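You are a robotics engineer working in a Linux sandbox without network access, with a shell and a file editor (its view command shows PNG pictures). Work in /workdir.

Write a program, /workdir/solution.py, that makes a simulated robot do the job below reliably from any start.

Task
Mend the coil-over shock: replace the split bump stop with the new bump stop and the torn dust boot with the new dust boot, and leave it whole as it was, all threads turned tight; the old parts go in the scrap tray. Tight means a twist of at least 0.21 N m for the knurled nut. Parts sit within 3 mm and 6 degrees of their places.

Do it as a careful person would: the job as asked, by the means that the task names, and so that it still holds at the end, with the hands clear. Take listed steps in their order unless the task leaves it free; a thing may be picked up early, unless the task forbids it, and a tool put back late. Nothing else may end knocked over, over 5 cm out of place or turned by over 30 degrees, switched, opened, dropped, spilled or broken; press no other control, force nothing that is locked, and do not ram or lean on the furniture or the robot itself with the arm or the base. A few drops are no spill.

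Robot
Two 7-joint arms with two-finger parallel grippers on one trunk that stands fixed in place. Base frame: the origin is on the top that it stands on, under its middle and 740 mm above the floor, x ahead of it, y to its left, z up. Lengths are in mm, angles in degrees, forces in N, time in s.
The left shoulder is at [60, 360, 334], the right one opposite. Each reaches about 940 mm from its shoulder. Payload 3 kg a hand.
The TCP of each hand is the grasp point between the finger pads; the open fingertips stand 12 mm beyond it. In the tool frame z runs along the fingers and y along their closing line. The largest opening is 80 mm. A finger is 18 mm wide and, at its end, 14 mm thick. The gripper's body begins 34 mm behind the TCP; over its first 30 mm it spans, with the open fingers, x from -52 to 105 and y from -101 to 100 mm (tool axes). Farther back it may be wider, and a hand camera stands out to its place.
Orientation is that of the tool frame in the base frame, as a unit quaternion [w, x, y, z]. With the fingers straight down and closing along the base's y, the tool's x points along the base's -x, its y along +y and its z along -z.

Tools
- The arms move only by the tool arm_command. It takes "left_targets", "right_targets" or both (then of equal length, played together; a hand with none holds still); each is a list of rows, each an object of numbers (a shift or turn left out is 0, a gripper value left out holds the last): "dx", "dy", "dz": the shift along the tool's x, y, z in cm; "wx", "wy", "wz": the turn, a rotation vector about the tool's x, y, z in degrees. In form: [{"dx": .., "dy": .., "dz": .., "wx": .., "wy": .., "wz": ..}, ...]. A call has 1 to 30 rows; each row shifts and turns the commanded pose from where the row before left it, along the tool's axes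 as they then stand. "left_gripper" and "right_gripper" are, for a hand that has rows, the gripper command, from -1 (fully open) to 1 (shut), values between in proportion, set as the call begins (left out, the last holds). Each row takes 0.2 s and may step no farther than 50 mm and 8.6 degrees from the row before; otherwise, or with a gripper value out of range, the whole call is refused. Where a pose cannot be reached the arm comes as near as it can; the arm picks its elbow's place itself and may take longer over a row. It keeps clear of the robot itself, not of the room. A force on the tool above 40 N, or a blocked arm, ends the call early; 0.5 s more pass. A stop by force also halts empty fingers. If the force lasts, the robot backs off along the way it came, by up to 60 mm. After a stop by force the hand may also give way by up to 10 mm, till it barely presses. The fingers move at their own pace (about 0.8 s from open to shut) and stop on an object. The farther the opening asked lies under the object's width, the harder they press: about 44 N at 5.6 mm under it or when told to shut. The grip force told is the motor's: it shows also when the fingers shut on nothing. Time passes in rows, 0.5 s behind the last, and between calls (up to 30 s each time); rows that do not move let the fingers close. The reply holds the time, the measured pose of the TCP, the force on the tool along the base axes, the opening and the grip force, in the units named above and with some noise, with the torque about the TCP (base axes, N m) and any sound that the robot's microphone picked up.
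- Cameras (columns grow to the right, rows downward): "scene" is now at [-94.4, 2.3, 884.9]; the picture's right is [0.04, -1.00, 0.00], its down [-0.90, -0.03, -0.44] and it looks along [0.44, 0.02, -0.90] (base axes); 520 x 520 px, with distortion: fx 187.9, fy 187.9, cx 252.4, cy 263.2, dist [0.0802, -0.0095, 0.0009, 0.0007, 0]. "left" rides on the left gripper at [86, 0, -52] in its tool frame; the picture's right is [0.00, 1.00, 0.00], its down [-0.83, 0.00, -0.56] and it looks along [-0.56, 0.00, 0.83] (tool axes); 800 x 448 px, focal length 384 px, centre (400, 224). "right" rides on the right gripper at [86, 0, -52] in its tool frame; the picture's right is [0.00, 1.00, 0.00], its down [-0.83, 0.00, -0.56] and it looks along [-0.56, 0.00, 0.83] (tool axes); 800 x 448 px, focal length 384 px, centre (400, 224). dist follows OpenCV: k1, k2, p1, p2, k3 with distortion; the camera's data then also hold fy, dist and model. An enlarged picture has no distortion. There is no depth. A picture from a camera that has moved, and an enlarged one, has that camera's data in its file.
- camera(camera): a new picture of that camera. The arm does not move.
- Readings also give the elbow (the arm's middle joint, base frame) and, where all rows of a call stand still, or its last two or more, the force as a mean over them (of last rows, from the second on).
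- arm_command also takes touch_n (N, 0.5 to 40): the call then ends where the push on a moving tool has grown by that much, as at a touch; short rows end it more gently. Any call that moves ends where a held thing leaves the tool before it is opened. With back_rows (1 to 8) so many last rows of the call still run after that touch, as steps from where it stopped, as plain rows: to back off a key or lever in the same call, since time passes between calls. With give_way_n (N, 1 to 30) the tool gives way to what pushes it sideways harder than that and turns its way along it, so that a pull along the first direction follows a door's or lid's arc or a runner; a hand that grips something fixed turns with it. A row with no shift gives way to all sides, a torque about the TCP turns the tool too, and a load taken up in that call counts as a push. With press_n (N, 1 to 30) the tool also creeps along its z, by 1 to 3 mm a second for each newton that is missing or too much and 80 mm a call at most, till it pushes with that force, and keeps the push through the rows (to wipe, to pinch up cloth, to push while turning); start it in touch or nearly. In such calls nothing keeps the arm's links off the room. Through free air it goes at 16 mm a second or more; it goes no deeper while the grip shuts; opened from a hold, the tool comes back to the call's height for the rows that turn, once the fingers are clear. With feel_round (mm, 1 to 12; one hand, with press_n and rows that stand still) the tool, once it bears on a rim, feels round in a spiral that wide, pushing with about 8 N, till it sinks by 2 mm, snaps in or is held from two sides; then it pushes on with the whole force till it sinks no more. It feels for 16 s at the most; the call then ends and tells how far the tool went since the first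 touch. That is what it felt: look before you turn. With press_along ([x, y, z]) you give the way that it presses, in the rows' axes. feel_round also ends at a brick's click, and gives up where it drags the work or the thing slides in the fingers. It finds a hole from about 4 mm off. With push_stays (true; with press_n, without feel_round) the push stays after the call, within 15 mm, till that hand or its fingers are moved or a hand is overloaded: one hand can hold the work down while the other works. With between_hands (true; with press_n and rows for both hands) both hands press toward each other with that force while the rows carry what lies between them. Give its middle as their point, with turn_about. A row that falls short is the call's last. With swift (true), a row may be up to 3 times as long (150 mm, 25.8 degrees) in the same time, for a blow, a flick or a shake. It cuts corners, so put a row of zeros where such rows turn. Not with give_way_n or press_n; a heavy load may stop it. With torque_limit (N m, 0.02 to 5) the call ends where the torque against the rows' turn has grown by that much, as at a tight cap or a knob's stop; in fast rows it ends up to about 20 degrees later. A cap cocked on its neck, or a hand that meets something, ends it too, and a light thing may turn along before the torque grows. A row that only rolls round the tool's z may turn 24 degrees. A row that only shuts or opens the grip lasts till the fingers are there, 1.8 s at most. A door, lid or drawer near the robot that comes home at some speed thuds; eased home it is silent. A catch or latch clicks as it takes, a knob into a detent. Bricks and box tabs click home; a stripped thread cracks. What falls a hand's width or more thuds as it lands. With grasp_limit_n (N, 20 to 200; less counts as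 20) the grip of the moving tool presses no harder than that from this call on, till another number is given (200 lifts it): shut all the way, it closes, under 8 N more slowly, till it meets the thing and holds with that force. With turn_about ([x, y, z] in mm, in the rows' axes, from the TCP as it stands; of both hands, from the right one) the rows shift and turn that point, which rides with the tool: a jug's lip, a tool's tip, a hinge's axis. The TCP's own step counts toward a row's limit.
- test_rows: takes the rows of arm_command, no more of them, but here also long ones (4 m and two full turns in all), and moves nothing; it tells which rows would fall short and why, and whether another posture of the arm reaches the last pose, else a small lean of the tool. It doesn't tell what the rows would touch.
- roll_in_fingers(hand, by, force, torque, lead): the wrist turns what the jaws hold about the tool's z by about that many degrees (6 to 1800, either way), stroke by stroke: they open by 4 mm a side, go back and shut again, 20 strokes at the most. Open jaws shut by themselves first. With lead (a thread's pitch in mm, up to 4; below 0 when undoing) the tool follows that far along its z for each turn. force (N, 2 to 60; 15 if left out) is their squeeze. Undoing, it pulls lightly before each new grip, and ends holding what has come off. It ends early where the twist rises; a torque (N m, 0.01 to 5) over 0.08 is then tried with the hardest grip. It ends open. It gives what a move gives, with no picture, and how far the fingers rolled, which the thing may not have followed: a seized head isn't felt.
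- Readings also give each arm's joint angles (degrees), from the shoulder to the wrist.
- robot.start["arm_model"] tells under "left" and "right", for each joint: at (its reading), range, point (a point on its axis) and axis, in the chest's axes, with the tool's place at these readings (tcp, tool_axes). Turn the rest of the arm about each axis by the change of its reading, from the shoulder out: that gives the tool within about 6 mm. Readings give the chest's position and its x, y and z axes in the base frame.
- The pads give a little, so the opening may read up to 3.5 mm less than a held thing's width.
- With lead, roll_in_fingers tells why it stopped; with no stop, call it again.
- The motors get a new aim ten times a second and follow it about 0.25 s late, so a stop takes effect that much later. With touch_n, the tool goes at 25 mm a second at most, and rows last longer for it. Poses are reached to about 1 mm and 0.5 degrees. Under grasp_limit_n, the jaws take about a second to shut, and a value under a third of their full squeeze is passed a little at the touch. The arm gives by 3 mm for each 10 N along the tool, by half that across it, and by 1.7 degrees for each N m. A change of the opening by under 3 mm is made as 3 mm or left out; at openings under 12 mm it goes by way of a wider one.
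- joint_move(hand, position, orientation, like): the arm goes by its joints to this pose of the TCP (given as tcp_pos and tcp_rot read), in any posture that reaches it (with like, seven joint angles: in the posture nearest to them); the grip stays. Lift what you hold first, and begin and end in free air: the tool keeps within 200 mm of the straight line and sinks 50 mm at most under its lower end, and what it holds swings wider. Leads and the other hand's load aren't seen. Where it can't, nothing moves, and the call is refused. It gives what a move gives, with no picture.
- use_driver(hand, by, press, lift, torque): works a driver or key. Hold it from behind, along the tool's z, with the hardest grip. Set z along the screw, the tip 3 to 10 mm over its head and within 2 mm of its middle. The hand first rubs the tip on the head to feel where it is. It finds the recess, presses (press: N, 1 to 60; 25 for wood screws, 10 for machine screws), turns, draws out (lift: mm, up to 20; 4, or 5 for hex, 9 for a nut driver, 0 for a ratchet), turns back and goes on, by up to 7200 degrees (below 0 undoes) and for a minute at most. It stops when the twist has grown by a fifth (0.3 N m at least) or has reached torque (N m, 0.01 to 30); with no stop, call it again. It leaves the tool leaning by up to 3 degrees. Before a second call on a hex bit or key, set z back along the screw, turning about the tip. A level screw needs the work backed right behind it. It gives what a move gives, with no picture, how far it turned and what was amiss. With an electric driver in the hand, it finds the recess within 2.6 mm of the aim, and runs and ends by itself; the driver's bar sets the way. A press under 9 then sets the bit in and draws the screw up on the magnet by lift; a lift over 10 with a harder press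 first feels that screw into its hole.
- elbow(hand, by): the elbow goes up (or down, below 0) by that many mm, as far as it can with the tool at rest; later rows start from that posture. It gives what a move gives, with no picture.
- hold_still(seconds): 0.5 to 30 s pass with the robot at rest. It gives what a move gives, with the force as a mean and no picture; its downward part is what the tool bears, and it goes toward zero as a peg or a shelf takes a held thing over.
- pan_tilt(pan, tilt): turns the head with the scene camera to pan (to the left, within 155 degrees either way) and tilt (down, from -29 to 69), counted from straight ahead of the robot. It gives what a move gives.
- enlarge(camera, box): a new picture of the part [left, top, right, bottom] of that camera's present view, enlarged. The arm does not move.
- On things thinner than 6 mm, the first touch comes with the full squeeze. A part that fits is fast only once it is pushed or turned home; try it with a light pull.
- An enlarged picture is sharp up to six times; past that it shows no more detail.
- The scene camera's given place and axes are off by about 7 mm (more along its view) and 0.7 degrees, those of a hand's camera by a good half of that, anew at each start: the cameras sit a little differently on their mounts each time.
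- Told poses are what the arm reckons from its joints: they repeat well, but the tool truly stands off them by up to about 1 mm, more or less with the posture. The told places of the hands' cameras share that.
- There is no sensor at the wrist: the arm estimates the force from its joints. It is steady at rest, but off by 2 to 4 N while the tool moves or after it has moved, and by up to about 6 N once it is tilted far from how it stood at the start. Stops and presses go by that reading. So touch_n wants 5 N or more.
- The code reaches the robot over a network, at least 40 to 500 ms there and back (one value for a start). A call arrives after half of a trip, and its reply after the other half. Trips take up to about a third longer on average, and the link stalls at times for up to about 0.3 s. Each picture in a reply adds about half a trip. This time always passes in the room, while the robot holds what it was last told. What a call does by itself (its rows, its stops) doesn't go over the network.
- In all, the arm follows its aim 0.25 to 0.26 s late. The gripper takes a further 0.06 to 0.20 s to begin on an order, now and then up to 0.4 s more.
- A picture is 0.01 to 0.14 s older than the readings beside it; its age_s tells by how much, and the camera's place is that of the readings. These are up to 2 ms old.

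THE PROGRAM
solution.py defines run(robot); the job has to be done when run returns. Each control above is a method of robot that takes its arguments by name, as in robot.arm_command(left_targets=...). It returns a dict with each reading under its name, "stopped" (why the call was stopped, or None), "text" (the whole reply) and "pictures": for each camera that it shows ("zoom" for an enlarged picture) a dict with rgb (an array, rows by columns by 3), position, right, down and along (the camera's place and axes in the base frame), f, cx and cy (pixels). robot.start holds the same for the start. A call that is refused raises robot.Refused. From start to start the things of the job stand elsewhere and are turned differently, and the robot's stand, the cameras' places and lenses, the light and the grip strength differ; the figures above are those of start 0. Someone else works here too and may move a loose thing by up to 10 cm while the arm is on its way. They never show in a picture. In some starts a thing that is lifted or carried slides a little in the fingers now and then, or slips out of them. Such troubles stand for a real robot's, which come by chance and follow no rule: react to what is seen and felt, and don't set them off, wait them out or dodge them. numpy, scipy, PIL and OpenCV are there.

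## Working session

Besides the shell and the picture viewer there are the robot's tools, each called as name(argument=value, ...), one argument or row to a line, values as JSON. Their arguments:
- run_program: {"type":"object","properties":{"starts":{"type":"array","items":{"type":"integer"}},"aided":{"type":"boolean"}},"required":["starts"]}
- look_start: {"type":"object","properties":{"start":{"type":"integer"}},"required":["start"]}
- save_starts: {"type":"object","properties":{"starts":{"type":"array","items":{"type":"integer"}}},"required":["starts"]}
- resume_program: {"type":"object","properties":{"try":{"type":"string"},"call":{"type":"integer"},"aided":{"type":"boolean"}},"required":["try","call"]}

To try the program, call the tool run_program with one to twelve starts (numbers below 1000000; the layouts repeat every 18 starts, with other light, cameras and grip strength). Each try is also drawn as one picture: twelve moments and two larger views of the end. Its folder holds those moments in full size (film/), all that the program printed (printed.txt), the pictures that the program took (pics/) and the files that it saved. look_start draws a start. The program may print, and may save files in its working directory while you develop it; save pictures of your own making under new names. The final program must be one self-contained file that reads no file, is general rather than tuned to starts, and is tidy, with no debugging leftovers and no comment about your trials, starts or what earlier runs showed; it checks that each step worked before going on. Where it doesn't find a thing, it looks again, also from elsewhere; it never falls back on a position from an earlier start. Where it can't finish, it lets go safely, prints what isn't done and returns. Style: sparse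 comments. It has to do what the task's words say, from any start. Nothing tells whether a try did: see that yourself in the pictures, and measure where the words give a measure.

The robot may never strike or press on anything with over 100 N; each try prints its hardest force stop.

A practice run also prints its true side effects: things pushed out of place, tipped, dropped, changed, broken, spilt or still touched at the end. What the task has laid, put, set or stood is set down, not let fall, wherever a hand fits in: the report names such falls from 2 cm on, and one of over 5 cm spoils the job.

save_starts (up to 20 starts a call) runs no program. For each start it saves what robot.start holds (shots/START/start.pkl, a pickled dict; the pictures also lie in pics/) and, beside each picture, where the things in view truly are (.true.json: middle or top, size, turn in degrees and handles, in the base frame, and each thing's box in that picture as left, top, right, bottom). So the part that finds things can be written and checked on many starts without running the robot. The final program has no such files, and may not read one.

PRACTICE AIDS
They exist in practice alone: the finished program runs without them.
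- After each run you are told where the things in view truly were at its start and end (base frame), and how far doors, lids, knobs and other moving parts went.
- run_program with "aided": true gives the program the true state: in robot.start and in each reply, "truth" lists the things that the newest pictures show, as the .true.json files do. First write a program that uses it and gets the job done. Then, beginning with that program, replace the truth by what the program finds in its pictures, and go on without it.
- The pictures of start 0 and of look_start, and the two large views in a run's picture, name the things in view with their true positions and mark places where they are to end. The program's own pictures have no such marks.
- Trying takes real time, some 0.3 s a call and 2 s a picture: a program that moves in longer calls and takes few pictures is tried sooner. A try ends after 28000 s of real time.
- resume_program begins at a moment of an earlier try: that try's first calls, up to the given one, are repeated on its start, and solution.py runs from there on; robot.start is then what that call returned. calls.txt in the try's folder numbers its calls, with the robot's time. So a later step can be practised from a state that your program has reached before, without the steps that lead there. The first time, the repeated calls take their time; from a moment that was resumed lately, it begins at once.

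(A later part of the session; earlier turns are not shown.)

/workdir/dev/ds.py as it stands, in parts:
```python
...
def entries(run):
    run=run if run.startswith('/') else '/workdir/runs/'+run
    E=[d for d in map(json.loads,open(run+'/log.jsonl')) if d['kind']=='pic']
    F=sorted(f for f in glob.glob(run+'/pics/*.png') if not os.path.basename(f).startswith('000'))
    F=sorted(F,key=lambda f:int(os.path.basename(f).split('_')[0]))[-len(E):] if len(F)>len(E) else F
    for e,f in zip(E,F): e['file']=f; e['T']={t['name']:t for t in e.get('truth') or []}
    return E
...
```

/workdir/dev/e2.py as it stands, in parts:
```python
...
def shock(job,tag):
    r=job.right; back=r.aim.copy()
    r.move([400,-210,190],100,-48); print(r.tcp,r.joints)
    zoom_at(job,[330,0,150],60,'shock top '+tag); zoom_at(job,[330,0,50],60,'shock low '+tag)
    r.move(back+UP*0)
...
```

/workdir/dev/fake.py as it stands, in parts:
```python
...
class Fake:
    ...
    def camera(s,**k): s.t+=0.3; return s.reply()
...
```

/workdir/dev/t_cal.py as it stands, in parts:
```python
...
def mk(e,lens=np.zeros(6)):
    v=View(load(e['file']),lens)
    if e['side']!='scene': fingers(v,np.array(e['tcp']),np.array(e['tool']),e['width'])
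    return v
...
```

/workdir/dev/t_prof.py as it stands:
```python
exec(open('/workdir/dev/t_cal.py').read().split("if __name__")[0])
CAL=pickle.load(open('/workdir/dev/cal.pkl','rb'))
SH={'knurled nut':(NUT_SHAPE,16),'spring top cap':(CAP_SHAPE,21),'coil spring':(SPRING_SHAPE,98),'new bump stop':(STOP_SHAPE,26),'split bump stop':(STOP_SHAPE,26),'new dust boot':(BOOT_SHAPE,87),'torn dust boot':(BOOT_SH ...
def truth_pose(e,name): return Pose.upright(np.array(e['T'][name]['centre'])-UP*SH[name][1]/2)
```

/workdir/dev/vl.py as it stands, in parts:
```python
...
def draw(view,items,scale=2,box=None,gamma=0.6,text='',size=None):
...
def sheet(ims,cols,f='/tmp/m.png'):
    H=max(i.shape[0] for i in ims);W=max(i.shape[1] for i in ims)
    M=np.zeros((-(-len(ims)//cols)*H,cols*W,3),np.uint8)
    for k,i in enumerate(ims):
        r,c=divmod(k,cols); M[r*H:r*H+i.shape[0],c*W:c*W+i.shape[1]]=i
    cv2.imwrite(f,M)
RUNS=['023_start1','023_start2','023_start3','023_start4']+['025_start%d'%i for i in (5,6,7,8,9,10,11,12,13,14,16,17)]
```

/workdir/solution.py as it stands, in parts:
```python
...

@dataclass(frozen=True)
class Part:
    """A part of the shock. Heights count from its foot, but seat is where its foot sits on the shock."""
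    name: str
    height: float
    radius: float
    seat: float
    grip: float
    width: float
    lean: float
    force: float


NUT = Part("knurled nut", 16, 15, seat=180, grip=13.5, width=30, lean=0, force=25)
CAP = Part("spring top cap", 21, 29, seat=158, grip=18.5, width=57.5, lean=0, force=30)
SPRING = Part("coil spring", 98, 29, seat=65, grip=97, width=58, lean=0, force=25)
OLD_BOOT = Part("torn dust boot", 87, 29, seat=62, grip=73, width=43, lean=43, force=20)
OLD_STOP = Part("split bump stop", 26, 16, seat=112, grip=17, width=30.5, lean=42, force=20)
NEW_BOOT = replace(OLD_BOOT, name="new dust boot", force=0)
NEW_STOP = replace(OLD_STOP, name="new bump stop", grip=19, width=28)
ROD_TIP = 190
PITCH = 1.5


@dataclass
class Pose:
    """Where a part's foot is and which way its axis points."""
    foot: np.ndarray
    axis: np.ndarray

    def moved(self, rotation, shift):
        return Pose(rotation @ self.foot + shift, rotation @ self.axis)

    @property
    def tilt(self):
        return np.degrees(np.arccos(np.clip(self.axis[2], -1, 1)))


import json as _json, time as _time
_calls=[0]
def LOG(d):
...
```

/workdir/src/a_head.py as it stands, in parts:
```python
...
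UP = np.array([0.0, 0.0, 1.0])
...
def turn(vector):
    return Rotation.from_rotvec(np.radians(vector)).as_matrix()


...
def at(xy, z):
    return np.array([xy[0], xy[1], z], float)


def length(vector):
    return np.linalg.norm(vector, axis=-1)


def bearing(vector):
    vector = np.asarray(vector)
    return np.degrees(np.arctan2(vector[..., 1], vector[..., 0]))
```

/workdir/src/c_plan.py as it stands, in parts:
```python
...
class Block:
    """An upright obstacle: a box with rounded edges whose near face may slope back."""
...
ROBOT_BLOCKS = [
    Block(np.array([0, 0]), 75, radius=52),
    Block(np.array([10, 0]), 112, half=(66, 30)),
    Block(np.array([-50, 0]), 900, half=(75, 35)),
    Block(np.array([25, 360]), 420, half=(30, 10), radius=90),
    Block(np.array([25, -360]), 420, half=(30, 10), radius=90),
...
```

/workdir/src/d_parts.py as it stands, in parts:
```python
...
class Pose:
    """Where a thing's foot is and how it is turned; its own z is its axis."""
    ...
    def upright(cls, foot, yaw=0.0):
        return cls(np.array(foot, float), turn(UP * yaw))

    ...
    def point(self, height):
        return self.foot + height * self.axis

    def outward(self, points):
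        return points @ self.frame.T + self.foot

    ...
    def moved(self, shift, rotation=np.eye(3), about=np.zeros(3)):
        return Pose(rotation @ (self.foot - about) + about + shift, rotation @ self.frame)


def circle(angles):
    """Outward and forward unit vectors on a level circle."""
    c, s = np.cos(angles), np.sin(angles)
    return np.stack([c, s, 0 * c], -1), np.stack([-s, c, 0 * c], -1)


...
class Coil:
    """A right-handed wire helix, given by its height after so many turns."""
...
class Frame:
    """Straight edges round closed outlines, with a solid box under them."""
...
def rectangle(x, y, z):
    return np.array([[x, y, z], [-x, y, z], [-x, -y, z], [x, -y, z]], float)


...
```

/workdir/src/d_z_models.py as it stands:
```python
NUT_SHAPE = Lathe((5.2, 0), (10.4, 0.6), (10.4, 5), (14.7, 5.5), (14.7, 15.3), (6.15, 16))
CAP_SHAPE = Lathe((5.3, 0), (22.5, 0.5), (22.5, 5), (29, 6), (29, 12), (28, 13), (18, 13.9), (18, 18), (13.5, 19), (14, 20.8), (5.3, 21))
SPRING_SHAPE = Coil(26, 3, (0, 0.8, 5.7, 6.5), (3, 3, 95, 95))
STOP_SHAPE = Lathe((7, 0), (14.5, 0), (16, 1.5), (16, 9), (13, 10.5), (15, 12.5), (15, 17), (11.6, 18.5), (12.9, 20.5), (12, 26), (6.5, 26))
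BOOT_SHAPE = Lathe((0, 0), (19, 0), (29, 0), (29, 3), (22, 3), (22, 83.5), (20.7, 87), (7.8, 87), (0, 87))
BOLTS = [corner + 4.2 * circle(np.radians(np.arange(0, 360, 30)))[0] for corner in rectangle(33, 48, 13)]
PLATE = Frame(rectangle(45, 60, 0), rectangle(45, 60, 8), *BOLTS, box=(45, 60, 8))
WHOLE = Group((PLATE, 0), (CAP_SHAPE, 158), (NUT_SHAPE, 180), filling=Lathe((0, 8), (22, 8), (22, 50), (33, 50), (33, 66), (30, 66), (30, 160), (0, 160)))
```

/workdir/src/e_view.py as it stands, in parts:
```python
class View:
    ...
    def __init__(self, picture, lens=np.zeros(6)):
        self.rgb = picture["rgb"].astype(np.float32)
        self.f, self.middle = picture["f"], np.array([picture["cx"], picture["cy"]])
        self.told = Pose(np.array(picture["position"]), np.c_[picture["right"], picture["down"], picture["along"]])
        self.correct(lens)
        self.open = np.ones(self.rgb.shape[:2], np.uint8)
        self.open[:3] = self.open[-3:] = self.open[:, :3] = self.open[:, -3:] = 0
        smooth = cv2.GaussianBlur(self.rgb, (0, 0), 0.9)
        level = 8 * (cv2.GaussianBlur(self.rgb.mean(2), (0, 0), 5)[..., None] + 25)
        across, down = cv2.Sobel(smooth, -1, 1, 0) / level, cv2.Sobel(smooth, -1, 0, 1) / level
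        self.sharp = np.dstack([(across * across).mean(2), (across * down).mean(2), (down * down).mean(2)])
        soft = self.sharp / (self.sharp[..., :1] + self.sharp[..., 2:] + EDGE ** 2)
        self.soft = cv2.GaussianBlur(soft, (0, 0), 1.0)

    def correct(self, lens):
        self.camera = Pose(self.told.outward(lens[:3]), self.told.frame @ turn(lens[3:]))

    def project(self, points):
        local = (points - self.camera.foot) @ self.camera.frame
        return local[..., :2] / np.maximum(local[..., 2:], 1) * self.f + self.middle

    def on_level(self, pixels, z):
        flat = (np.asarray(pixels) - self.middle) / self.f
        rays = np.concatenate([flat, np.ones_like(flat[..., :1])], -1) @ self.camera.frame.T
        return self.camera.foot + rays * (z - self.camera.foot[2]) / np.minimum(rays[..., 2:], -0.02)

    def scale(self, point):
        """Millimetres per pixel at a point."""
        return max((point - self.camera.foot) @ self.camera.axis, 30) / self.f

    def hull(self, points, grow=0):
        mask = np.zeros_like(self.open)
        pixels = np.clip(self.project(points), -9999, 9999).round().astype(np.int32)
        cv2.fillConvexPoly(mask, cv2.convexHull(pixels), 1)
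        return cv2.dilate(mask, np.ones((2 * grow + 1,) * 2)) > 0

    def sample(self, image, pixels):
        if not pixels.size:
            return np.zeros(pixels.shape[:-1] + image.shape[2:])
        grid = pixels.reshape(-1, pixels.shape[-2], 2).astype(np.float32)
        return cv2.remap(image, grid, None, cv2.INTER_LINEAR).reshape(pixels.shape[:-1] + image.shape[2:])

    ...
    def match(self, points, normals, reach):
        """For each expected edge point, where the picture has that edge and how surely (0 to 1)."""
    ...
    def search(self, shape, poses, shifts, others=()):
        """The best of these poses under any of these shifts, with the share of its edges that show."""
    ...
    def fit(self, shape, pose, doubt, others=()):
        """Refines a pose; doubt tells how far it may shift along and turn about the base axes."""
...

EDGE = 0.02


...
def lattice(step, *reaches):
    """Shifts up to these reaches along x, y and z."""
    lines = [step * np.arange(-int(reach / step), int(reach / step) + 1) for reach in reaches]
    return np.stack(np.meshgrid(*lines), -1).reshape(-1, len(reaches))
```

```bash
cd /workdir
python3 - <<'E'
s=open('/workdir/src/e_view.py').read()
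s=s.replace('''        self.soft = cv2.GaussianBlur(soft, (0, 0), 1.0)
''','''        self.soft = cv2.GaussianBlur(soft, (0, 0), 1.0)
        self.busy = self.soft[..., 0] + self.soft[..., 2] > 0.6
        some = smooth[::4, ::4].reshape(-1, 3)
        pale = some[(some.max(1) < 1.35 * some.min(1)) & (some.min(1) > 70)]
        red, green, blue = np.moveaxis((smooth + 4) / (np.median(pale, 0) + 4 if len(pale) else 160), -1, 0)
        self.tones = np.dstack([red / green, green / blue, np.max([red, green, blue], 0)])

    def tinted(self, tint):
        """Where red/green, green/blue and brightness, against the bench's grey, lie within these bounds."""
        low, high = np.transpose(tint)
        return ((self.tones > low) & (self.tones < high)).all(2)

    def likely(self, mask, z, size, count):
        """The places on a level about which a mask is densest."""
        grid = np.stack(np.meshgrid(np.arange(-200, 900, 3.0), np.arange(-750, 750, 3.0), z), -1)[:, :, 0]
        density = self.sample((mask * self.open).astype(np.float32), self.project(grid))
        density = cv2.GaussianBlur(density, (0, 0), size / 7)
        places = []
        while len(places) < count and density.max() > 0.04:
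            places.append(grid.reshape(-1, 3)[density.argmax()])
            density[length(grid - places[-1]) < size] = 0
        return places
''')
open('/workdir/src/e_view.py','w').write(s)
E
cat >> src/d_z_models.py <<'E'
TRAY = Frame(rectangle(85, 75, 35), rectangle(81, 71, 35), spacing=6)
LEAFLET = Frame([(-67, -210, 0), (-67, 210, 0), (67, 210, 265), (67, -210, 265)], spacing=8)
ANY = (0, 99)
RED, BLUE, PALE = ((1.45, 99), (0.7, 1.2), ANY), (ANY, (0, 0.72), ANY), ((0.85, 1.15), (0.85, 1.15), (0.6, 99))
E
cat > dev/t_ov.py <<'E'
exec(open('/workdir/dev/t_prof.py').read())
def spot(view,shape,places,yaws,reach,doubt=(9,9,.5,.1,.1,4)):
    found=[]
    for place in places:
        shifts=lattice(1.7*view.scale(place),reach,reach,0)
        pose=view.search(shape,[Pose.upright(at(place,0),yaw) for yaw in yaws],shifts)[1]
        found.append(view.fit(shape,pose,doubt))
    return sorted(found,key=lambda f:-f[0])
ims=[]
for r in RUNS:
    A=entries(r); e=A[0]; T={}
    for a in A[::-1]: T.update(a['T'])
    t=time.time(); v=mk(e)
    S=spot(v,WHOLE,v.likely(v.tinted(BLUE),8,90,4),[0],36)
    R=spot(v,TRAY,v.likely(v.tinted(RED),20,150,2),range(0,180,4),24)
    L=spot(v,LEAFLET,v.likely(v.busy&v.tinted(PALE),133,250,3),range(-40,41,2),70)
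    d=S[0][1].foot[:2]-T['knurled nut']['centre'][:2]
    yaw=lambda p:bearing(p.frame[:,0])
    print(r,'shock',d,np.array([s for s,_ in S]),'tray',R[0][1].foot[:2]-T['w scrap']['top'][:2]-d,'%.1f'%((yaw(R[0][1])-T['w scrap']['yaw']+90)%180-90),np.array([s for s,_ in R]),
      'leaf',L[0][1].foot[:2]-T['leaflet']['centre'][:2]-d,'%.1f'%(yaw(L[0][1])-T['leaflet']['yaw']-90),np.array([s for s,_ in L]),'%.1f'%(time.time()-t))
    ims.append(draw(v,[(WHOLE,S[0][1]),(TRAY,R[0][1]),(LEAFLET,L[0][1])],size=470,gamma=1))
sheet(ims[::2],4)
E
python3 dev/t_ov.py
```

```text
023_start1 shock [ 2.43 11.45] [0.7  0.31 0.3  0.26] tray [-2.19  0.79] -0.1 [0.46 0.31] leaf [-8.41 -3.98] -0.1 [0.56 0.34 0.25] 2.8
023_start2 shock [-4.24  0.19] [0.72 0.33 0.29 0.27] tray [ 2.   -2.68] 0.2 [0.58 0.2 ] leaf [-11.05  -3.67] -0.3 [0.57 0.28 0.25] 2.8
023_start3 shock [-7.91 -4.27] [0.68 0.29 0.17 0.16] tray [-0.37 -0.54] -0.5 [0.48 0.22] leaf [ 8.38 -1.1 ] -5.1 [0.3  0.24 0.15] 2.8
023_start4 shock [-1.32 -0.77] [0.72 0.32 0.3  0.29] tray [ 1.56 -2.02] 0.0 [0.5  0.16] leaf [-13.72  -1.78] -0.5 [0.64 0.35 0.2 ] 2.8
025_start5 shock [-14.36  13.94] [0.68 0.34 0.3  0.29] tray [-0.74 -0.43] -1.0 [0.59 0.27] leaf [-19.34   1.43] -1.0 [0.54 0.35 0.22] 2.8
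025_start6 shock [0.3  9.52] [0.69 0.34 0.27 0.18] tray [-2.21 -1.45] 0.1 [0.34 0.12] leaf [-4.92  1.05] 0.2 [0.56 0.25 0.18] 2.3
025_start7 shock [1.62 1.34] [0.66 0.29 0.25 0.12] tray [-2.4  -1.38] 0.7 [0.55 0.14] leaf [ -14.68 -106.44] 0.1 [0.41 0.24 0.2 ] 2.2
025_start8 shock [20.29 -3.4 ] [0.66 0.35 0.28 0.19] tray [-0.79 -3.77] 0.2 [0.54 0.17] leaf [-9.38 -0.27] 0.4 [0.6  0.35 0.26] 2.7
025_start9 shock [ 2.96 -9.69] [0.64 0.31 0.21 0.18] tray [-8.3  -4.41] -0.4 [0.33 0.13] leaf [-1.25 -6.61] -3.3 [0.31 0.26 0.17] 2.5
025_start10 shock [-4.12  3.15] [0.6  0.3  0.27 0.17] tray [-6.04  0.52] 1.1 [0.46 0.22] leaf [ -19.68 -106.01] 0.9 [0.42 0.29 0.26] 2.9
025_start11 shock [-0.81  0.28] [0.69 0.3  0.3  0.19] tray [0.58 0.73] -0.9 [0.47 0.36] leaf [ -5.17 -10.65] 1.8 [0.41 0.25 0.25] 2.4
025_start12 shock [-2.2   4.04] [0.64 0.27 0.27 0.22] tray [-0.09  2.62] -0.0 [0.49 0.22] leaf [  -5.34 -111.3 ] -0.1 [0.4  0.28 0.26] 2.3
025_start13 shock [-7.49  8.06] [0.64 0.31 0.29 0.24] tray [-2.22  1.54] -0.4 [0.46 0.34] leaf [-14.32  -0.23] -1.1 [0.58 0.28 0.25] 2.6
025_start14 shock [ 3.21 -2.57] [0.65 0.33 0.29 0.25] tray [-4.85 -1.4 ] -0.8 [0.57 0.26] leaf [ -17.19 -102.94] 0.7 [0.43 0.28 0.2 ] 2.4
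025_start16 shock [14.2  -2.63] [0.64 0.3  0.28 0.23] tray [-4.6   1.33] 0.2 [0.42 0.15] leaf [  -9.84 -113.66] 3.0 [0.41 0.38 0.25] 2.3
025_start17 shock [ 5.1  -7.56] [0.69 0.28 0.18 0.15] tray [-2.33 -2.26] -0.2 [0.5  0.17] leaf [  -8.37 -114.98] -0.1 [0.42 0.3  0.28] 2.2
```

View /tmp/m.png

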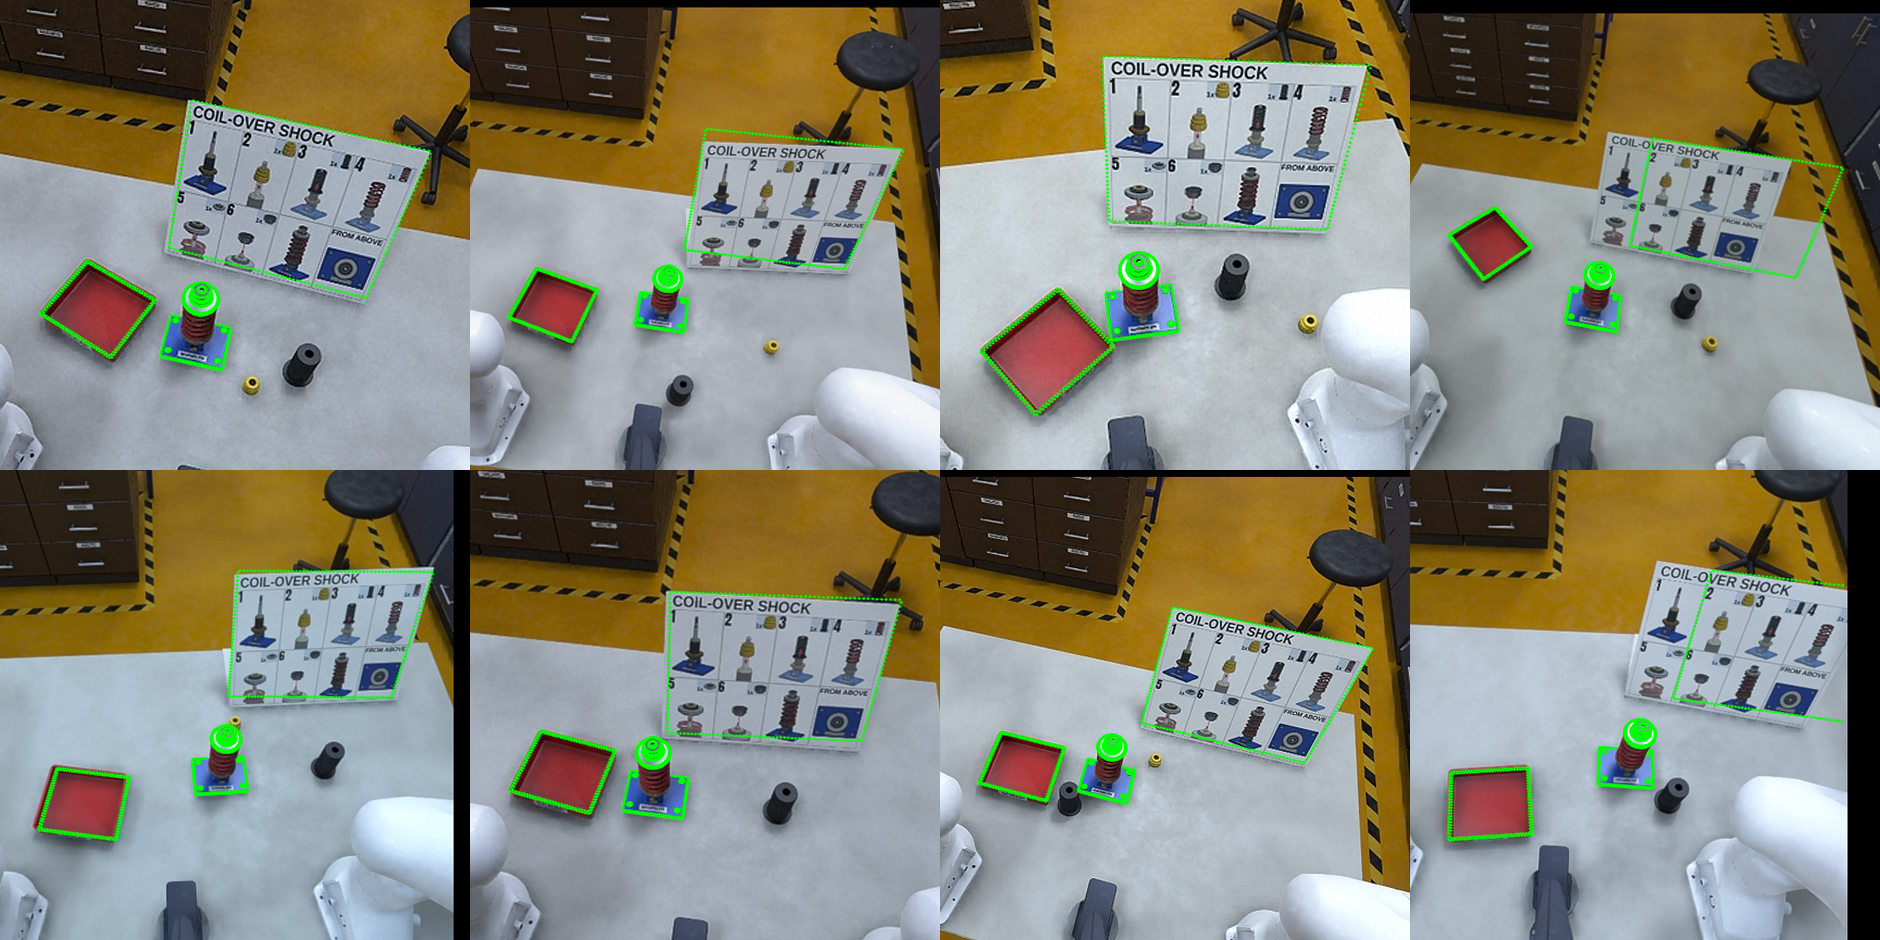

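```bash
cd /workdir; cat > /tmp/t6.py <<'E'
exec(open('/workdir/dev/t_prof.py').read())
ims=[]
for r,tag in(('025_start8','high:new bump stop'),('025_start8','calib'),('025_start12','over tray:split bump stop'),('025_start12','high:new dust boot')):
    A=entries(r); T={}
    for a in A[::-1]: T.update(a['T'])
    e=[e for e in A if e['tag']==tag][-1]; v=mk(e,CAL[r][0])
    L=Pose.upright(at(T['leaflet']['centre'],0),T['leaflet']['yaw']+90); R=Pose.upright(at(T['w scrap']['top'],0),T['w scrap']['yaw'])
    ims.append(draw(v,[(LEAFLET,L),(TRAY,R)],scale=1.18,box=np.array([0,0,800,448]),gamma=1))
print(T['leaflet'],T['scrap tray'])
sheet(ims,2)
E
python3 /tmp/t6.py
```

```text
{'name': 'leaflet', 'centre': [603.0, -7.0, 133.0], 'size': [420.0, 193.0, 265.0], 'yaw': -89.0, 'tilt': 0, 'foot_top_z': [0.0, 265.0]} {'name': 'scrap tray', 'centre': [387.0, 397.0, 18.0], 'size': [170.0, 150.0, 35.0], 'yaw': -105.0, 'tilt': 0, 'foot_top_z': [0.0, 35.0]}
```

View /tmp/m.png

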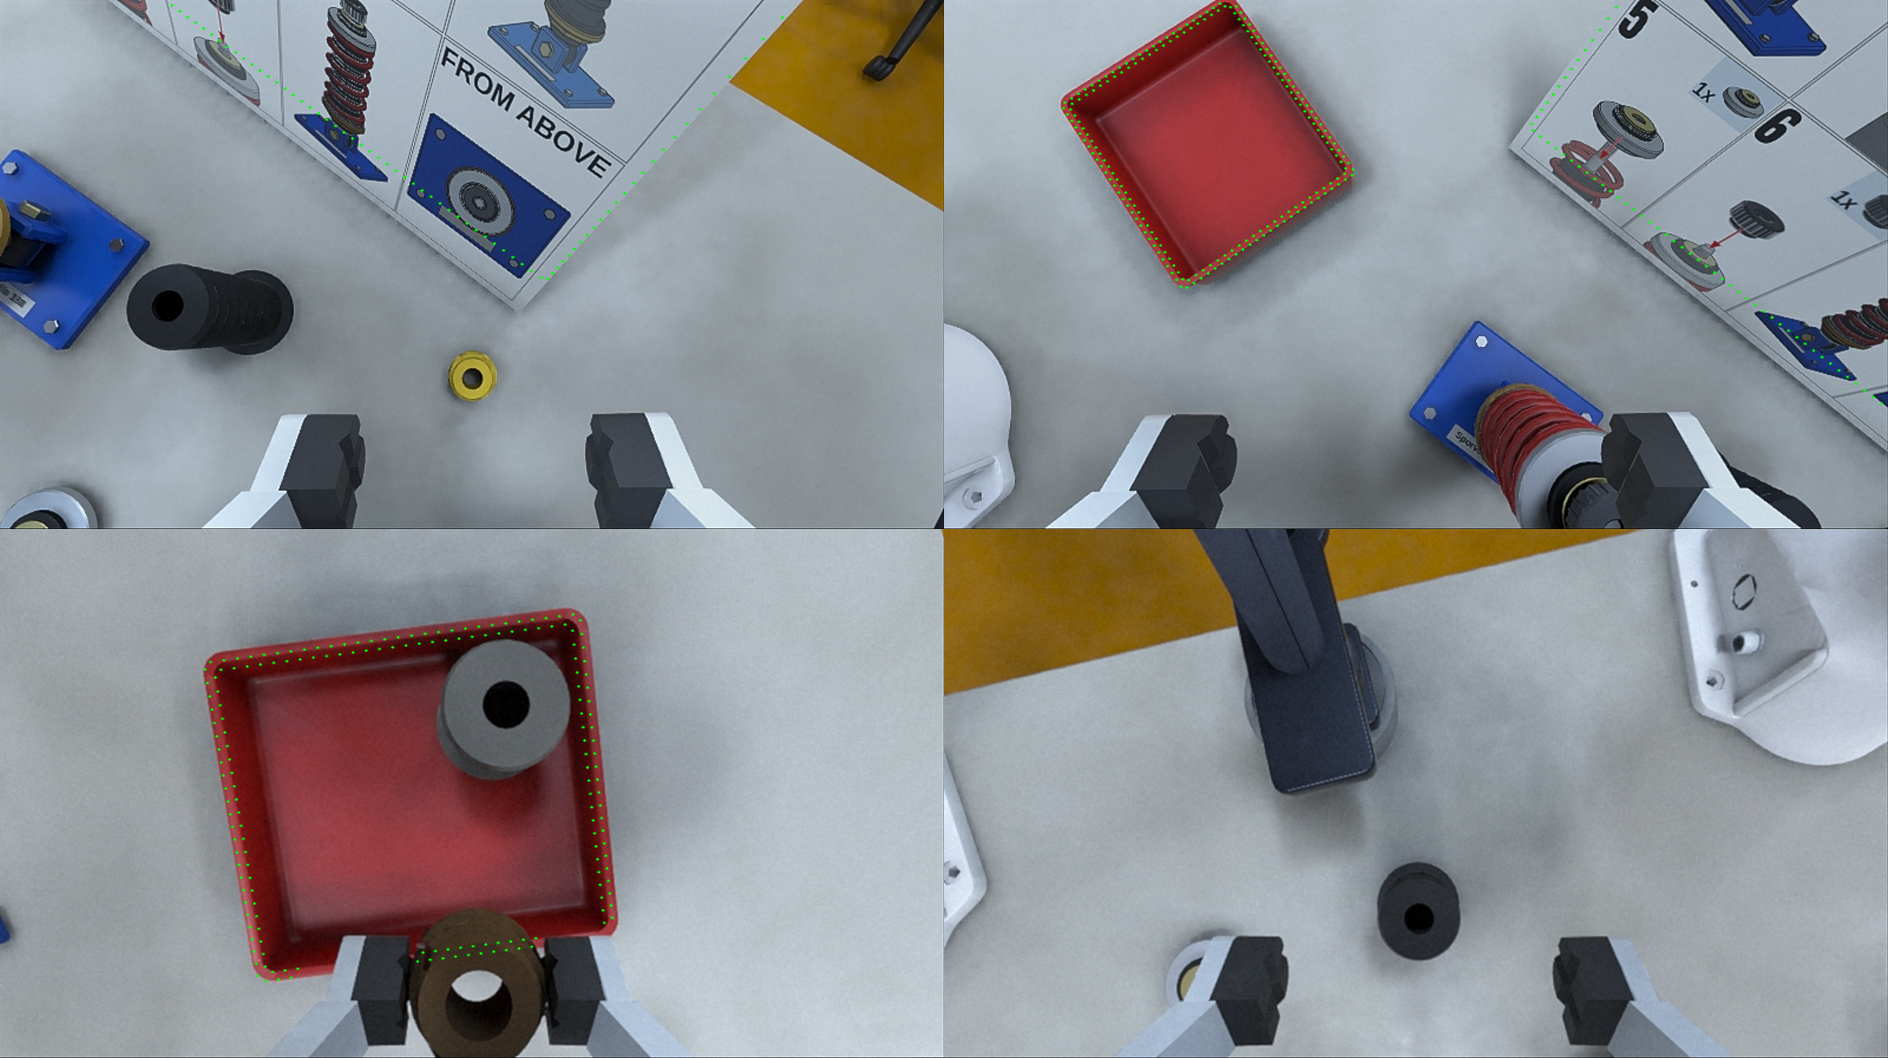

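```bash
cd /workdir; cat > /tmp/t7.py <<'E'
exec(open('/workdir/dev/t_prof.py').read())
D=[];H=[]
for r in RUNS[::2]:
    A=entries(r); T={}
    for a in A[::-1]: T.update(a['T'])
    v=mk(A[0]); ax=T['knurled nut']['centre']
    p=v.search(WHOLE,[Pose.upright(at(ax,0))],lattice(3,30,30,0))[1]; p=v.fit(WHOLE,p,(9,9,.5,.1,.1,4))[1]
    v.correct(np.r_[v.told.frame.T@(at(ax,0)-p.foot),0,0,0])
    D.append((v,Pose.upright(at(T['leaflet']['centre'],0),T['leaflet']['yaw']+90)))
    for e in A:
        if e['tag'] in('tray','calib') and e['side']=='left' and 'w scrap' in e['T'] and len(H)<30: H.append((mk(e,CAL[r][0]),Pose.upright(at(T['w scrap']['top'],0),T['w scrap']['yaw'])))
for top in 35,42,48,54,60:
  for bot in -97,-92:
    F=Frame([(bot,-210,0),(bot,210,0),(top,210,265),(top,-210,265)],spacing=8); R=[]
    for v,p in D:
        q=v.search(F,[p],lattice(2,16,16,0))[1]; s,q=v.fit(F,q,(9,9,.5,.1,.1,4)); R.append([s,*(q.foot-p.foot)[:2]])
    print(top,bot,np.mean(R,0),np.std(R,0))
for o,i in (87,82),(87.5,83),(88,83),(88.5,83.5),(88,84),(88,82),(89,83):
    F=Frame(rectangle(o,o-10,35),rectangle(i,i-10,35),spacing=6)
    print(o,i,np.mean([v.fit(F,p,(9,9,.5,.1,.1,4))[0] for v,p in H]))
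E
python3 /tmp/t7.py
```

```text
35 -97 [ 0.5  11.33 -0.89] [0.04 7.97 2.25]
35 -92 [ 0.52 11.2   0.1 ] [ 0.03 12.02  2.65]
42 -97 [ 0.57 13.47 -2.08] [0.05 3.58 2.12]
42 -92 [ 0.53  9.4  -1.6 ] [ 0.06 10.11  2.77]
48 -97 [ 0.63  9.39 -1.92] [0.06 6.54 1.29]
48 -92 [ 0.6   9.97 -2.27] [0.05 6.44 1.95]
54 -97 [ 0.65  4.25 -1.78] [0.07 6.39 1.35]
54 -92 [ 0.64  3.44 -1.78] [0.06 6.52 1.11]
60 -97 [ 0.63 -2.27 -1.22] [0.08 6.87 1.07]
60 -92 [ 0.64 -1.7  -1.5 ] [0.06 6.33 1.46]
87 82 0.7042793835041622
87.5 83 0.6261468158684526
88 83 0.5763441510868809
88.5 83.5 0.48272200264935616
88 84 0.45991993943354775
88 82 0.5011527705349262
89 83 0.3814647358695226
```

```bash
cd /workdir; python3 - <<'E'
s=open('src/d_z_models.py').read()
s=s.replace("TRAY = Frame(rectangle(85, 75, 35), rectangle(81, 71, 35), spacing=6)","TRAY = Frame(rectangle(87, 77, 35), rectangle(82, 72, 35), spacing=6)")
s=s.replace("Frame([(-67, -210, 0), (-67, 210, 0), (67, 210, 265), (67, -210, 265)], spacing=8)","Frame([(-96, -210, 0), (-96, 210, 0), (57, 210, 265), (57, -210, 265)], spacing=8)")
s+='''

@dataclass(frozen=True)
class Part:
    """A part of the shock. Seat is where its foot sits on the shock; other heights count from its foot."""
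    name: str
    shape: object
    tint: tuple
    height: float
    radius: float
    seat: float
    grip: float
    width: float
    lean: float
    force: float

    def skin(self, pose):
        out, _ = circle(np.radians(np.arange(0, 360, 15)))
        return pose.outward(np.vstack([r * out + z * UP for r, z in self.shape.corners]))

    def resting(self, xy, frame, floor):
        """The pose in which it touches the floor with its middle over xy."""
        pose = Pose(at(xy, 0) - frame[:, 2] * self.height / 2, frame)
        return pose.moved(UP * (floor - self.skin(pose)[:, 2].min()))


NUT = Part("knurled nut", NUT_SHAPE, ((0.85, 1.2), (0.8, 1.05), (0, 0.85)),
           height=16, radius=15, seat=180, grip=13.5, width=30, lean=0, force=25)
CAP = Part("spring top cap", CAP_SHAPE, ((0.85, 1.3), (0.8, 1.8), ANY),
           height=21, radius=29, seat=158, grip=18.5, width=57.5, lean=0, force=30)
SPRING = Part("coil spring", SPRING_SHAPE, RED,
              height=98, radius=29, seat=65, grip=97, width=58, lean=0, force=25)
OLD_BOOT = Part("torn dust boot", BOOT_SHAPE, ((0.9, 1.3), (0.9, 1.15), (0.2, 0.75)),
                height=87, radius=29, seat=62, grip=73, width=44, lean=43, force=20)
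OLD_STOP = Part("split bump stop", STOP_SHAPE, ((1.15, 1.9), (1.15, 1.9), (0, 0.75)),
                height=26, radius=16, seat=112, grip=17, width=32, lean=42, force=20)
NEW_BOOT = replace(OLD_BOOT, name="new dust boot", tint=((0.85, 1.2), (0.8, 1.05), (0, 0.55)), force=0)
NEW_STOP = replace(OLD_STOP, name="new bump stop", tint=((1.0, 1.35), (1.55, 99), (0.3, 99)), grip=19)
ROD_TIP = 190
PITCH = 1.5
'''
open('src/d_z_models.py','w').write(s)
s=open('src/e_view.py').read()
s=s.replace("size / 7)","size / 8.5)")
s=s.replace('''EDGE = 0.02
''','''    def spot(self, shape, places, yaws, reach):
        """The best fit of a thing that stands on the bench near one of these places."""
        best = 0, None
        for place in places:
            poses = [Pose.upright(at(place, 0), yaw) for yaw in yaws]
            _, pose = self.search(shape, poses, lattice(1.7 * self.scale(place), *reach, 0))
            best = max(best, self.fit(shape, pose, (9, 9, 0.5, 0.1, 0.1, 4)), key=first)
        return best

    def share(self, part, pose):
        """How much of a part's outline is filled with its colour."""
        inside = self.hull(part.skin(pose)) & (self.open > 0)
        return self.tinted(part.tint)[inside].mean() if inside.any() else 0

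    def recognise(self, part, place, floor):
        """The best fit of a loose part near a place: standing, upside down, lying or propped."""
        best, pixel = (0, None), self.project(place)
        reach = 6 + 0.2 * max(part.height, 2 * part.radius)
        for tilt in 0, 180, 93, 35, 145:
            level = tilt in (0, 180)
            if (not level and best[0] > 0.5) or (tilt > 93 and part is SPRING):
                continue
            middle = part.resting(place, turn([0, tilt, 0]), floor).point(part.height / 2)
            middle = self.on_level(pixel, middle[2])
            poses = [part.resting(middle, turn(UP * yaw) @ turn([0, tilt, 0]) @ turn(UP * spin), floor)
                     for yaw in ([0] if level else range(0, 360, 10)) for spin in part.shape.yaws[::1 if level else 3]]
            _, pose = self.search(part.shape, poses, lattice(max(1.5 * self.scale(middle), 0.8), reach, reach, 0))
            spin = 20 if part is SPRING else 0.01
            score, pose = self.fit(part.shape, pose, (4, 4, 0.3, 0.05, 0.05, spin) if level else (4, 4, 2, 8, 8, 8))
            score *= min(1, self.share(part, pose) / 0.4) * (1 if level else 0.9)
            best = max(best, (score, pose), key=first)
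        return best


EDGE = 0.02


def first(items):
    return items[0]
''').replace('''pose


    def spot''','''pose

    def spot''')
open('src/e_view.py','w').write(s)
E
cat > dev/t_find.py <<'E'
exec(open('/workdir/dev/t_prof.py').read())
import re
PARTS={p.name:p for p in(NUT,CAP,SPRING,OLD_BOOT,OLD_STOP,NEW_BOOT,NEW_STOP)}
def corners(b):
    out,_=circle(np.radians(np.arange(0,360,30)))
    base=(rectangle(*b.half,0)[:,None]+b.radius*out).reshape(-1,3)@turn(UP*b.yaw).T+at(b.centre,0)
    return np.vstack([base,base+UP*b.top])
def mask_known(v,T,ax,but,e):
    L=Pose.upright(at(T['leaflet']['centre'],0),T['leaflet']['yaw']+90)
    v.open[v.hull(L.outward(LEAFLET.points),3)]=0
    for b in [Block(ax,14,half=(45,60)),Block(ax,64,radius=33),Block(ax,140,radius=17),Block(ax,190,radius=6)]+ROBOT_BLOCKS[:2]: 
        P=corners(b)
        if ((P-v.camera.foot)@v.camera.axis).min()>20: v.open[v.hull(P,2)]=0
    for n,t in e['T'].items():
        if n in PARTS and n!=but and t['tilt']<5: v.open[v.hull(PARTS[n].skin(truth_pose(e,n)),2)]=0
pat=sys.argv[1]; R={}; bad=[]
for r in eval(sys.argv[2]):
    A=entries(r); T={}
    for a in A[::-1]: T.update(a['T'])
    ax=np.array(T['knurled nut']['centre'][:2]); lens=None
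    for e in A:
        if not re.match(pat,e['tag']) or e['side']=='right': continue
        for n,part in PARTS.items():
            if n not in e['T'] or e['T'][n]['centre'][2]>60: continue
            if ':' in e['tag'] and not e['tag'].endswith(n): continue
            if e['side']=='scene':
                if lens is None:
                    v=mk(e); p=v.spot(WHOLE,[at(ax,0)],[0],(30,30))[1]; lens=np.r_[v.told.frame.T@(at(ax,0)-p.foot),0,0,0]
                v=mk(e,lens)
            else: v=mk(e,CAL[r][0])
            mask_known(v,T,ax,n,e); t=time.time()
            size=max(part.height,2*part.radius)
            places=v.likely(v.tinted(part.tint)&v.busy,part.height/2,size,12)
            if e['side']!='scene': places=[p for p in places if length(p[:2]-e['T'][n]['centre'][:2])<130]
            else: places=[p for p in places if length(p[:2]-ax)<560 and p[0]<ax[0]+380]
            fl=4 if 'torn' in n or 'split' in n else 0
            F=sorted([v.recognise(part,p,fl)+(i,) for i,p in enumerate(places[:4])],key=first,reverse=True)
            if not F or F[0][1] is None: print(r,e['call'],n,'none'); continue
            s,p,i=F[0]; d=p.point(part.height/2)-e['T'][n]['centre']
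            if e['side']=='left': d=d-(CAL[r][1]-np.round(CAL[r][1]/10)*10)
            R.setdefault(n,[]).append([*np.abs(d[:2]),s,F[1][0] if len(F)>1 else 0,i,time.time()-t])
            if length(d)>(9 if e['side']=='scene' else 2.5) or abs(p.tilt-e['T'][n]['tilt'])>10 or s<.42:
                print(r,e['call'],e['tag'],n,d,'tilt %.0f/%d'%(p.tilt,e['T'][n]['tilt']),np.array([f[0] for f in F]),flush=True); bad.append(draw(v,[(part.shape,p)],size=230,text=r[-7:]+n))
for n in R: print(n,len(R[n]),'med',np.median(R[n],0),'max',np.max(R[n],0),'min s %.2f'%np.min(R[n],0)[2])
if bad: sheet(bad[:24],8,sys.argv[3])
E
python3 dev/t_find.py 'overview' 'RUNS[4:13]' /tmp/b1.png > /tmp/o1 2>&1 &
python3 dev/t_find.py 'high|hover|placed|lost' 'RUNS[4:13]' /tmp/b2.png >/tmp/o2 2>&1; wait; cat /tmp/o1 /tmp/o2 | cut -c1-190 | head -70
```

```text
Still running in the background as job /tmp/bash_jobs.1000/b56ed0c932df (pid 5370).
```

```bash
cat /tmp/o1 /tmp/o2 | cut -c1-190 | head -70
```

```text
025_start5 5 overview new bump stop [-5.48  8.33 -0.  ] tilt 180/0 [0.64]
025_start5 190 overview split bump stop [-2.98 -1.91  0.  ] tilt 180/0 [0.62]
025_start5 190 overview new bump stop [-6.29  8.81  0.  ] tilt 180/0 [0.63]
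025_start5 281 overview split bump stop [-2.87 -2.29 -0.  ] tilt 180/0 [0.62]
025_start6 5 overview new bump stop [-6.73  2.48 -0.01] tilt 180/0 [0.62]
025_start6 190 overview coil spring [10.25 -7.99  7.77] tilt 24/0 [0.53 0.23 0.21 0.21]
025_start6 190 overview split bump stop [-7.85 -0.51 -0.  ] tilt 180/0 [0.57]
025_start6 190 overview new bump stop [-6.89  2.63 -0.01] tilt 180/0 [0.63]
025_start6 365 overview split bump stop [-7.49 -0.45 -0.  ] tilt 180/0 [0.57]
025_start7 5 overview new bump stop [-5.22  4.34 -0.01] tilt 180/0 [0.63]
025_start7 190 overview new bump stop [-5.47  4.36 -0.01] tilt 180/0 [0.64]
025_start8 5 overview new bump stop [-2.09  4.95  0.01] tilt 180/0 [0.64]
025_start8 190 overview new bump stop [-2.02  4.84  0.01] tilt 180/0 [0.64]
025_start9 5 overview new bump stop [-5.17 -0.54 -0.02] tilt 180/0 [0.64]
025_start9 190 overview coil spring [  9.49 -15.66   7.53] tilt 30/0 [0.55 0.46 0.27 0.22]
025_start9 190 overview new bump stop [-6.69  0.56  0.  ] tilt 180/0 [0.62]
025_start9 222 overview coil spring [  9.26 -15.53   7.54] tilt 30/0 [0.55 0.46 0.26 0.26]
025_start9 222 overview new bump stop [-7.76  1.42 -2.99] tilt 180/90 [0.53]
025_start10 5 overview new bump stop [-4.17 -5.63 -0.  ] tilt 180/0 [0.66]
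025_start10 190 overview split bump stop [-12.37  -0.12   0.  ] tilt 180/0 [0.55]
025_start10 190 overview new bump stop [-4.19 -5.29 -0.  ] tilt 180/0 [0.64]
025_start11 5 new bump stop none
025_start11 193 overview knurled nut [ 10.02 291.83   6.85] tilt 99/0 [0.48 0.45 0.4  0.4 ]
025_start11 193 overview coil spring [ 9.77 -8.64  7.84] tilt 26/0 [0.56 0.3  0.27 0.25]
025_start11 193 overview new bump stop [-6.78 -1.75 -0.01] tilt 180/0 [0.61]
025_start12 5 overview new bump stop [-7.24  0.6  -0.01] tilt 180/0 [0.65]
025_start12 193 overview new bump stop [-7.07  0.69 -0.01] tilt 180/0 [0.65]
025_start13 5 overview new bump stop [-9.98  1.57 -0.01] tilt 180/0 [0.68]
025_start13 190 overview new bump stop [-10.     1.63  -0.01] tilt 180/0 [0.67]
new dust boot 19 med [1.24 1.3  0.76 0.43 0.   2.03] max [2.85 6.02 0.81 0.65 0.   2.64] min s 0.73
new bump stop 18 med [6.49 2.56 0.64 0.   0.   0.15] max [10.    8.81  0.68  0.    0.    0.17] min s 0.53
knurled nut 11 med [2.64 1.26 0.72 0.39 1.   1.13] max [ 10.02 291.83   0.74   0.52   3.     1.6 ] min s 0.48
spring top cap 11 med [1.24 0.56 0.81 0.37 0.   2.14] max [4.38 3.89 0.85 0.45 0.   2.79] min s 0.56
coil spring 10 med [ 4.34  3.05  0.54  0.32  1.   10.91] max [10.25 15.66  0.57  0.46  2.   13.47] min s 0.44
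torn dust boot 18 med [1.23 3.6  0.7  0.29 0.   2.28] max [5.7  5.81 0.74 0.38 0.   2.83] min s 0.64
split bump stop 18 med [2.13 1.99 0.61 0.   0.   0.16] max [12.37  6.23  0.66  0.27  0.    0.89] min s 0.54
025_start5 278 knurled nut none
025_start5 278 split bump stop none
025_start8 143 placed:coil spring coil spring [-0.45 -0.73 -0.52] tilt 0/0 [0.38 0.11 0.1  0.08]
```

```bash
kill -- -$(cat /tmp/bash_jobs.1000/b56ed0c932df/pid); cd /workdir; cat > /tmp/t8.py <<'E'
exec(open('/workdir/dev/t_find.py').read().split("pat=sys")[0])
ims=[]
for r,call in('025_start8',143),('025_start12',146),('025_start12',243),('025_start12',254):
    e=[e for e in entries(r) if e['call']==call][0]; v=mk(e,CAL[r][0]); p=truth_pose(e,'coil spring')
    t=time.time()
    s0,q=v.search(SPRING_SHAPE,[p.moved(0,turn(UP*a),p.foot) for a in range(0,360,10)],lattice(.5,3,3,0)); t1=time.time()
    s,q=v.fit(SPRING_SHAPE,q,(4,4,.3,.05,.05,20)); print(s0,s,q.foot-p.foot,bearing(q.frame[:,0]),e['T']['coil spring']['yaw'],t1-t,time.time()-t1,v.share(SPRING,q))
    ims.append(draw(v,[(SPRING_SHAPE,q)],size=470))
sheet(ims,4)
E
python3 /tmp/t8.py
```

```text
0.7322582481747891 0.6588559292139711 [ 0.21  0.8  -0.04] -74.84092451199713 -72.0 0.3359987735748291 0.03972768783569336 0.7353249642459876
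0.7468611695015167 0.5827555606791222 [-0.79  1.93 -0.06] -81.67854651946554 -90.0 0.34771156311035156 0.038308143615722656 0.7017857794982288
0.7482884314245538 0.5152719302626634 [-0.19  1.17 -0.06] 140.50308940061635 -90.0 0.36078858375549316 0.04087662696838379 0.7884847024813298
0.6720694478213604 0.5589954406659862 [-0.95  2.18 -0.12] -81.66923975195193 -90.0 0.3754110336303711 0.023702144622802734 0.682183252049393
```

View /tmp/m.png

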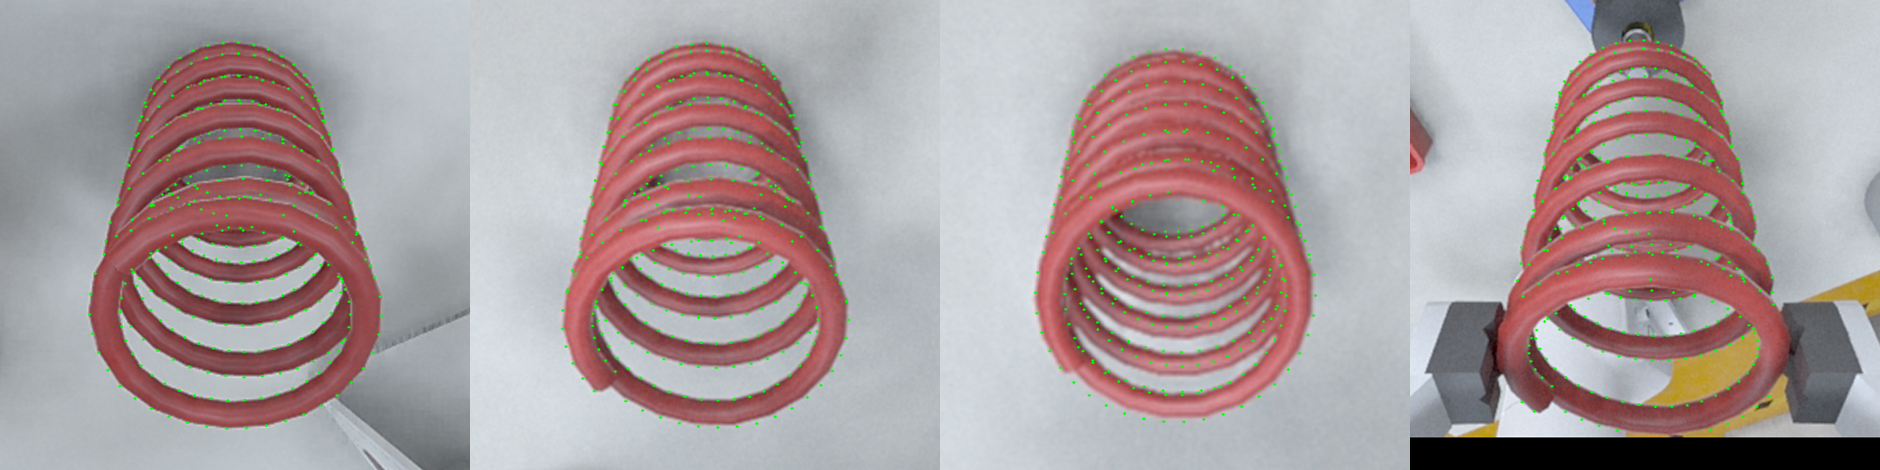

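```bash
cd /workdir; cat > /tmp/t9.py <<'E'
exec(open('/workdir/dev/t_find.py').read().split("pat=sys")[0])
from scipy.optimize import minimize
D=[]
for r in RUNS[4:14]:
    for e in entries(r):
        if e['tag'] in('placed:coil spring',) and e['side']=='left':
            v=mk(e,CAL[r][0]); p=truth_pose(e,'coil spring'); p.foot[2]=.3
            q=v.search(SPRING_SHAPE,[p.moved(0,turn(UP*(e['T']['coil spring']['yaw']+a)),p.foot) for a in (-10,0,10)],lattice(.5,3,3,0))[1]
            D.append((v,v.fit(SPRING_SHAPE,q,(4,4,.1,.05,.05,20))[1]))
e=[e for e in entries('026_start8') if e['tag']=='side:coil spring'][0]
def f(x):
    C=Coil(x[0],x[1],(0,x[2],6.5-x[2],6.5),(x[3],x[3]+x[4],98-x[3]-x[4],98-x[3]))
    return np.mean([v.fit(C,p,(4,4,.3,.05,.05,20))[0] for v,p in D])
x=np.array([26,3,.8,3,0.]); b=f(x); print(b)
for it in range(3):
    for k,st in enumerate((.15,.12,.05,.4,.5)):
        for sg in 1,-1:
            y=x.copy(); y[k]+=sg*st; s=f(y)
            if s>b: x,b=y,s; break
    print(x,b)
E
python3 /tmp/t9.py
```

```text
0.6120490558908374
[25.85  2.88  0.8   3.    0.5 ] 0.6764853575464687
[26.    2.76  0.8   3.    0.5 ] 0.7200520042186944
[26.    2.76  0.8   3.    0.5 ] 0.7200520042186944
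```

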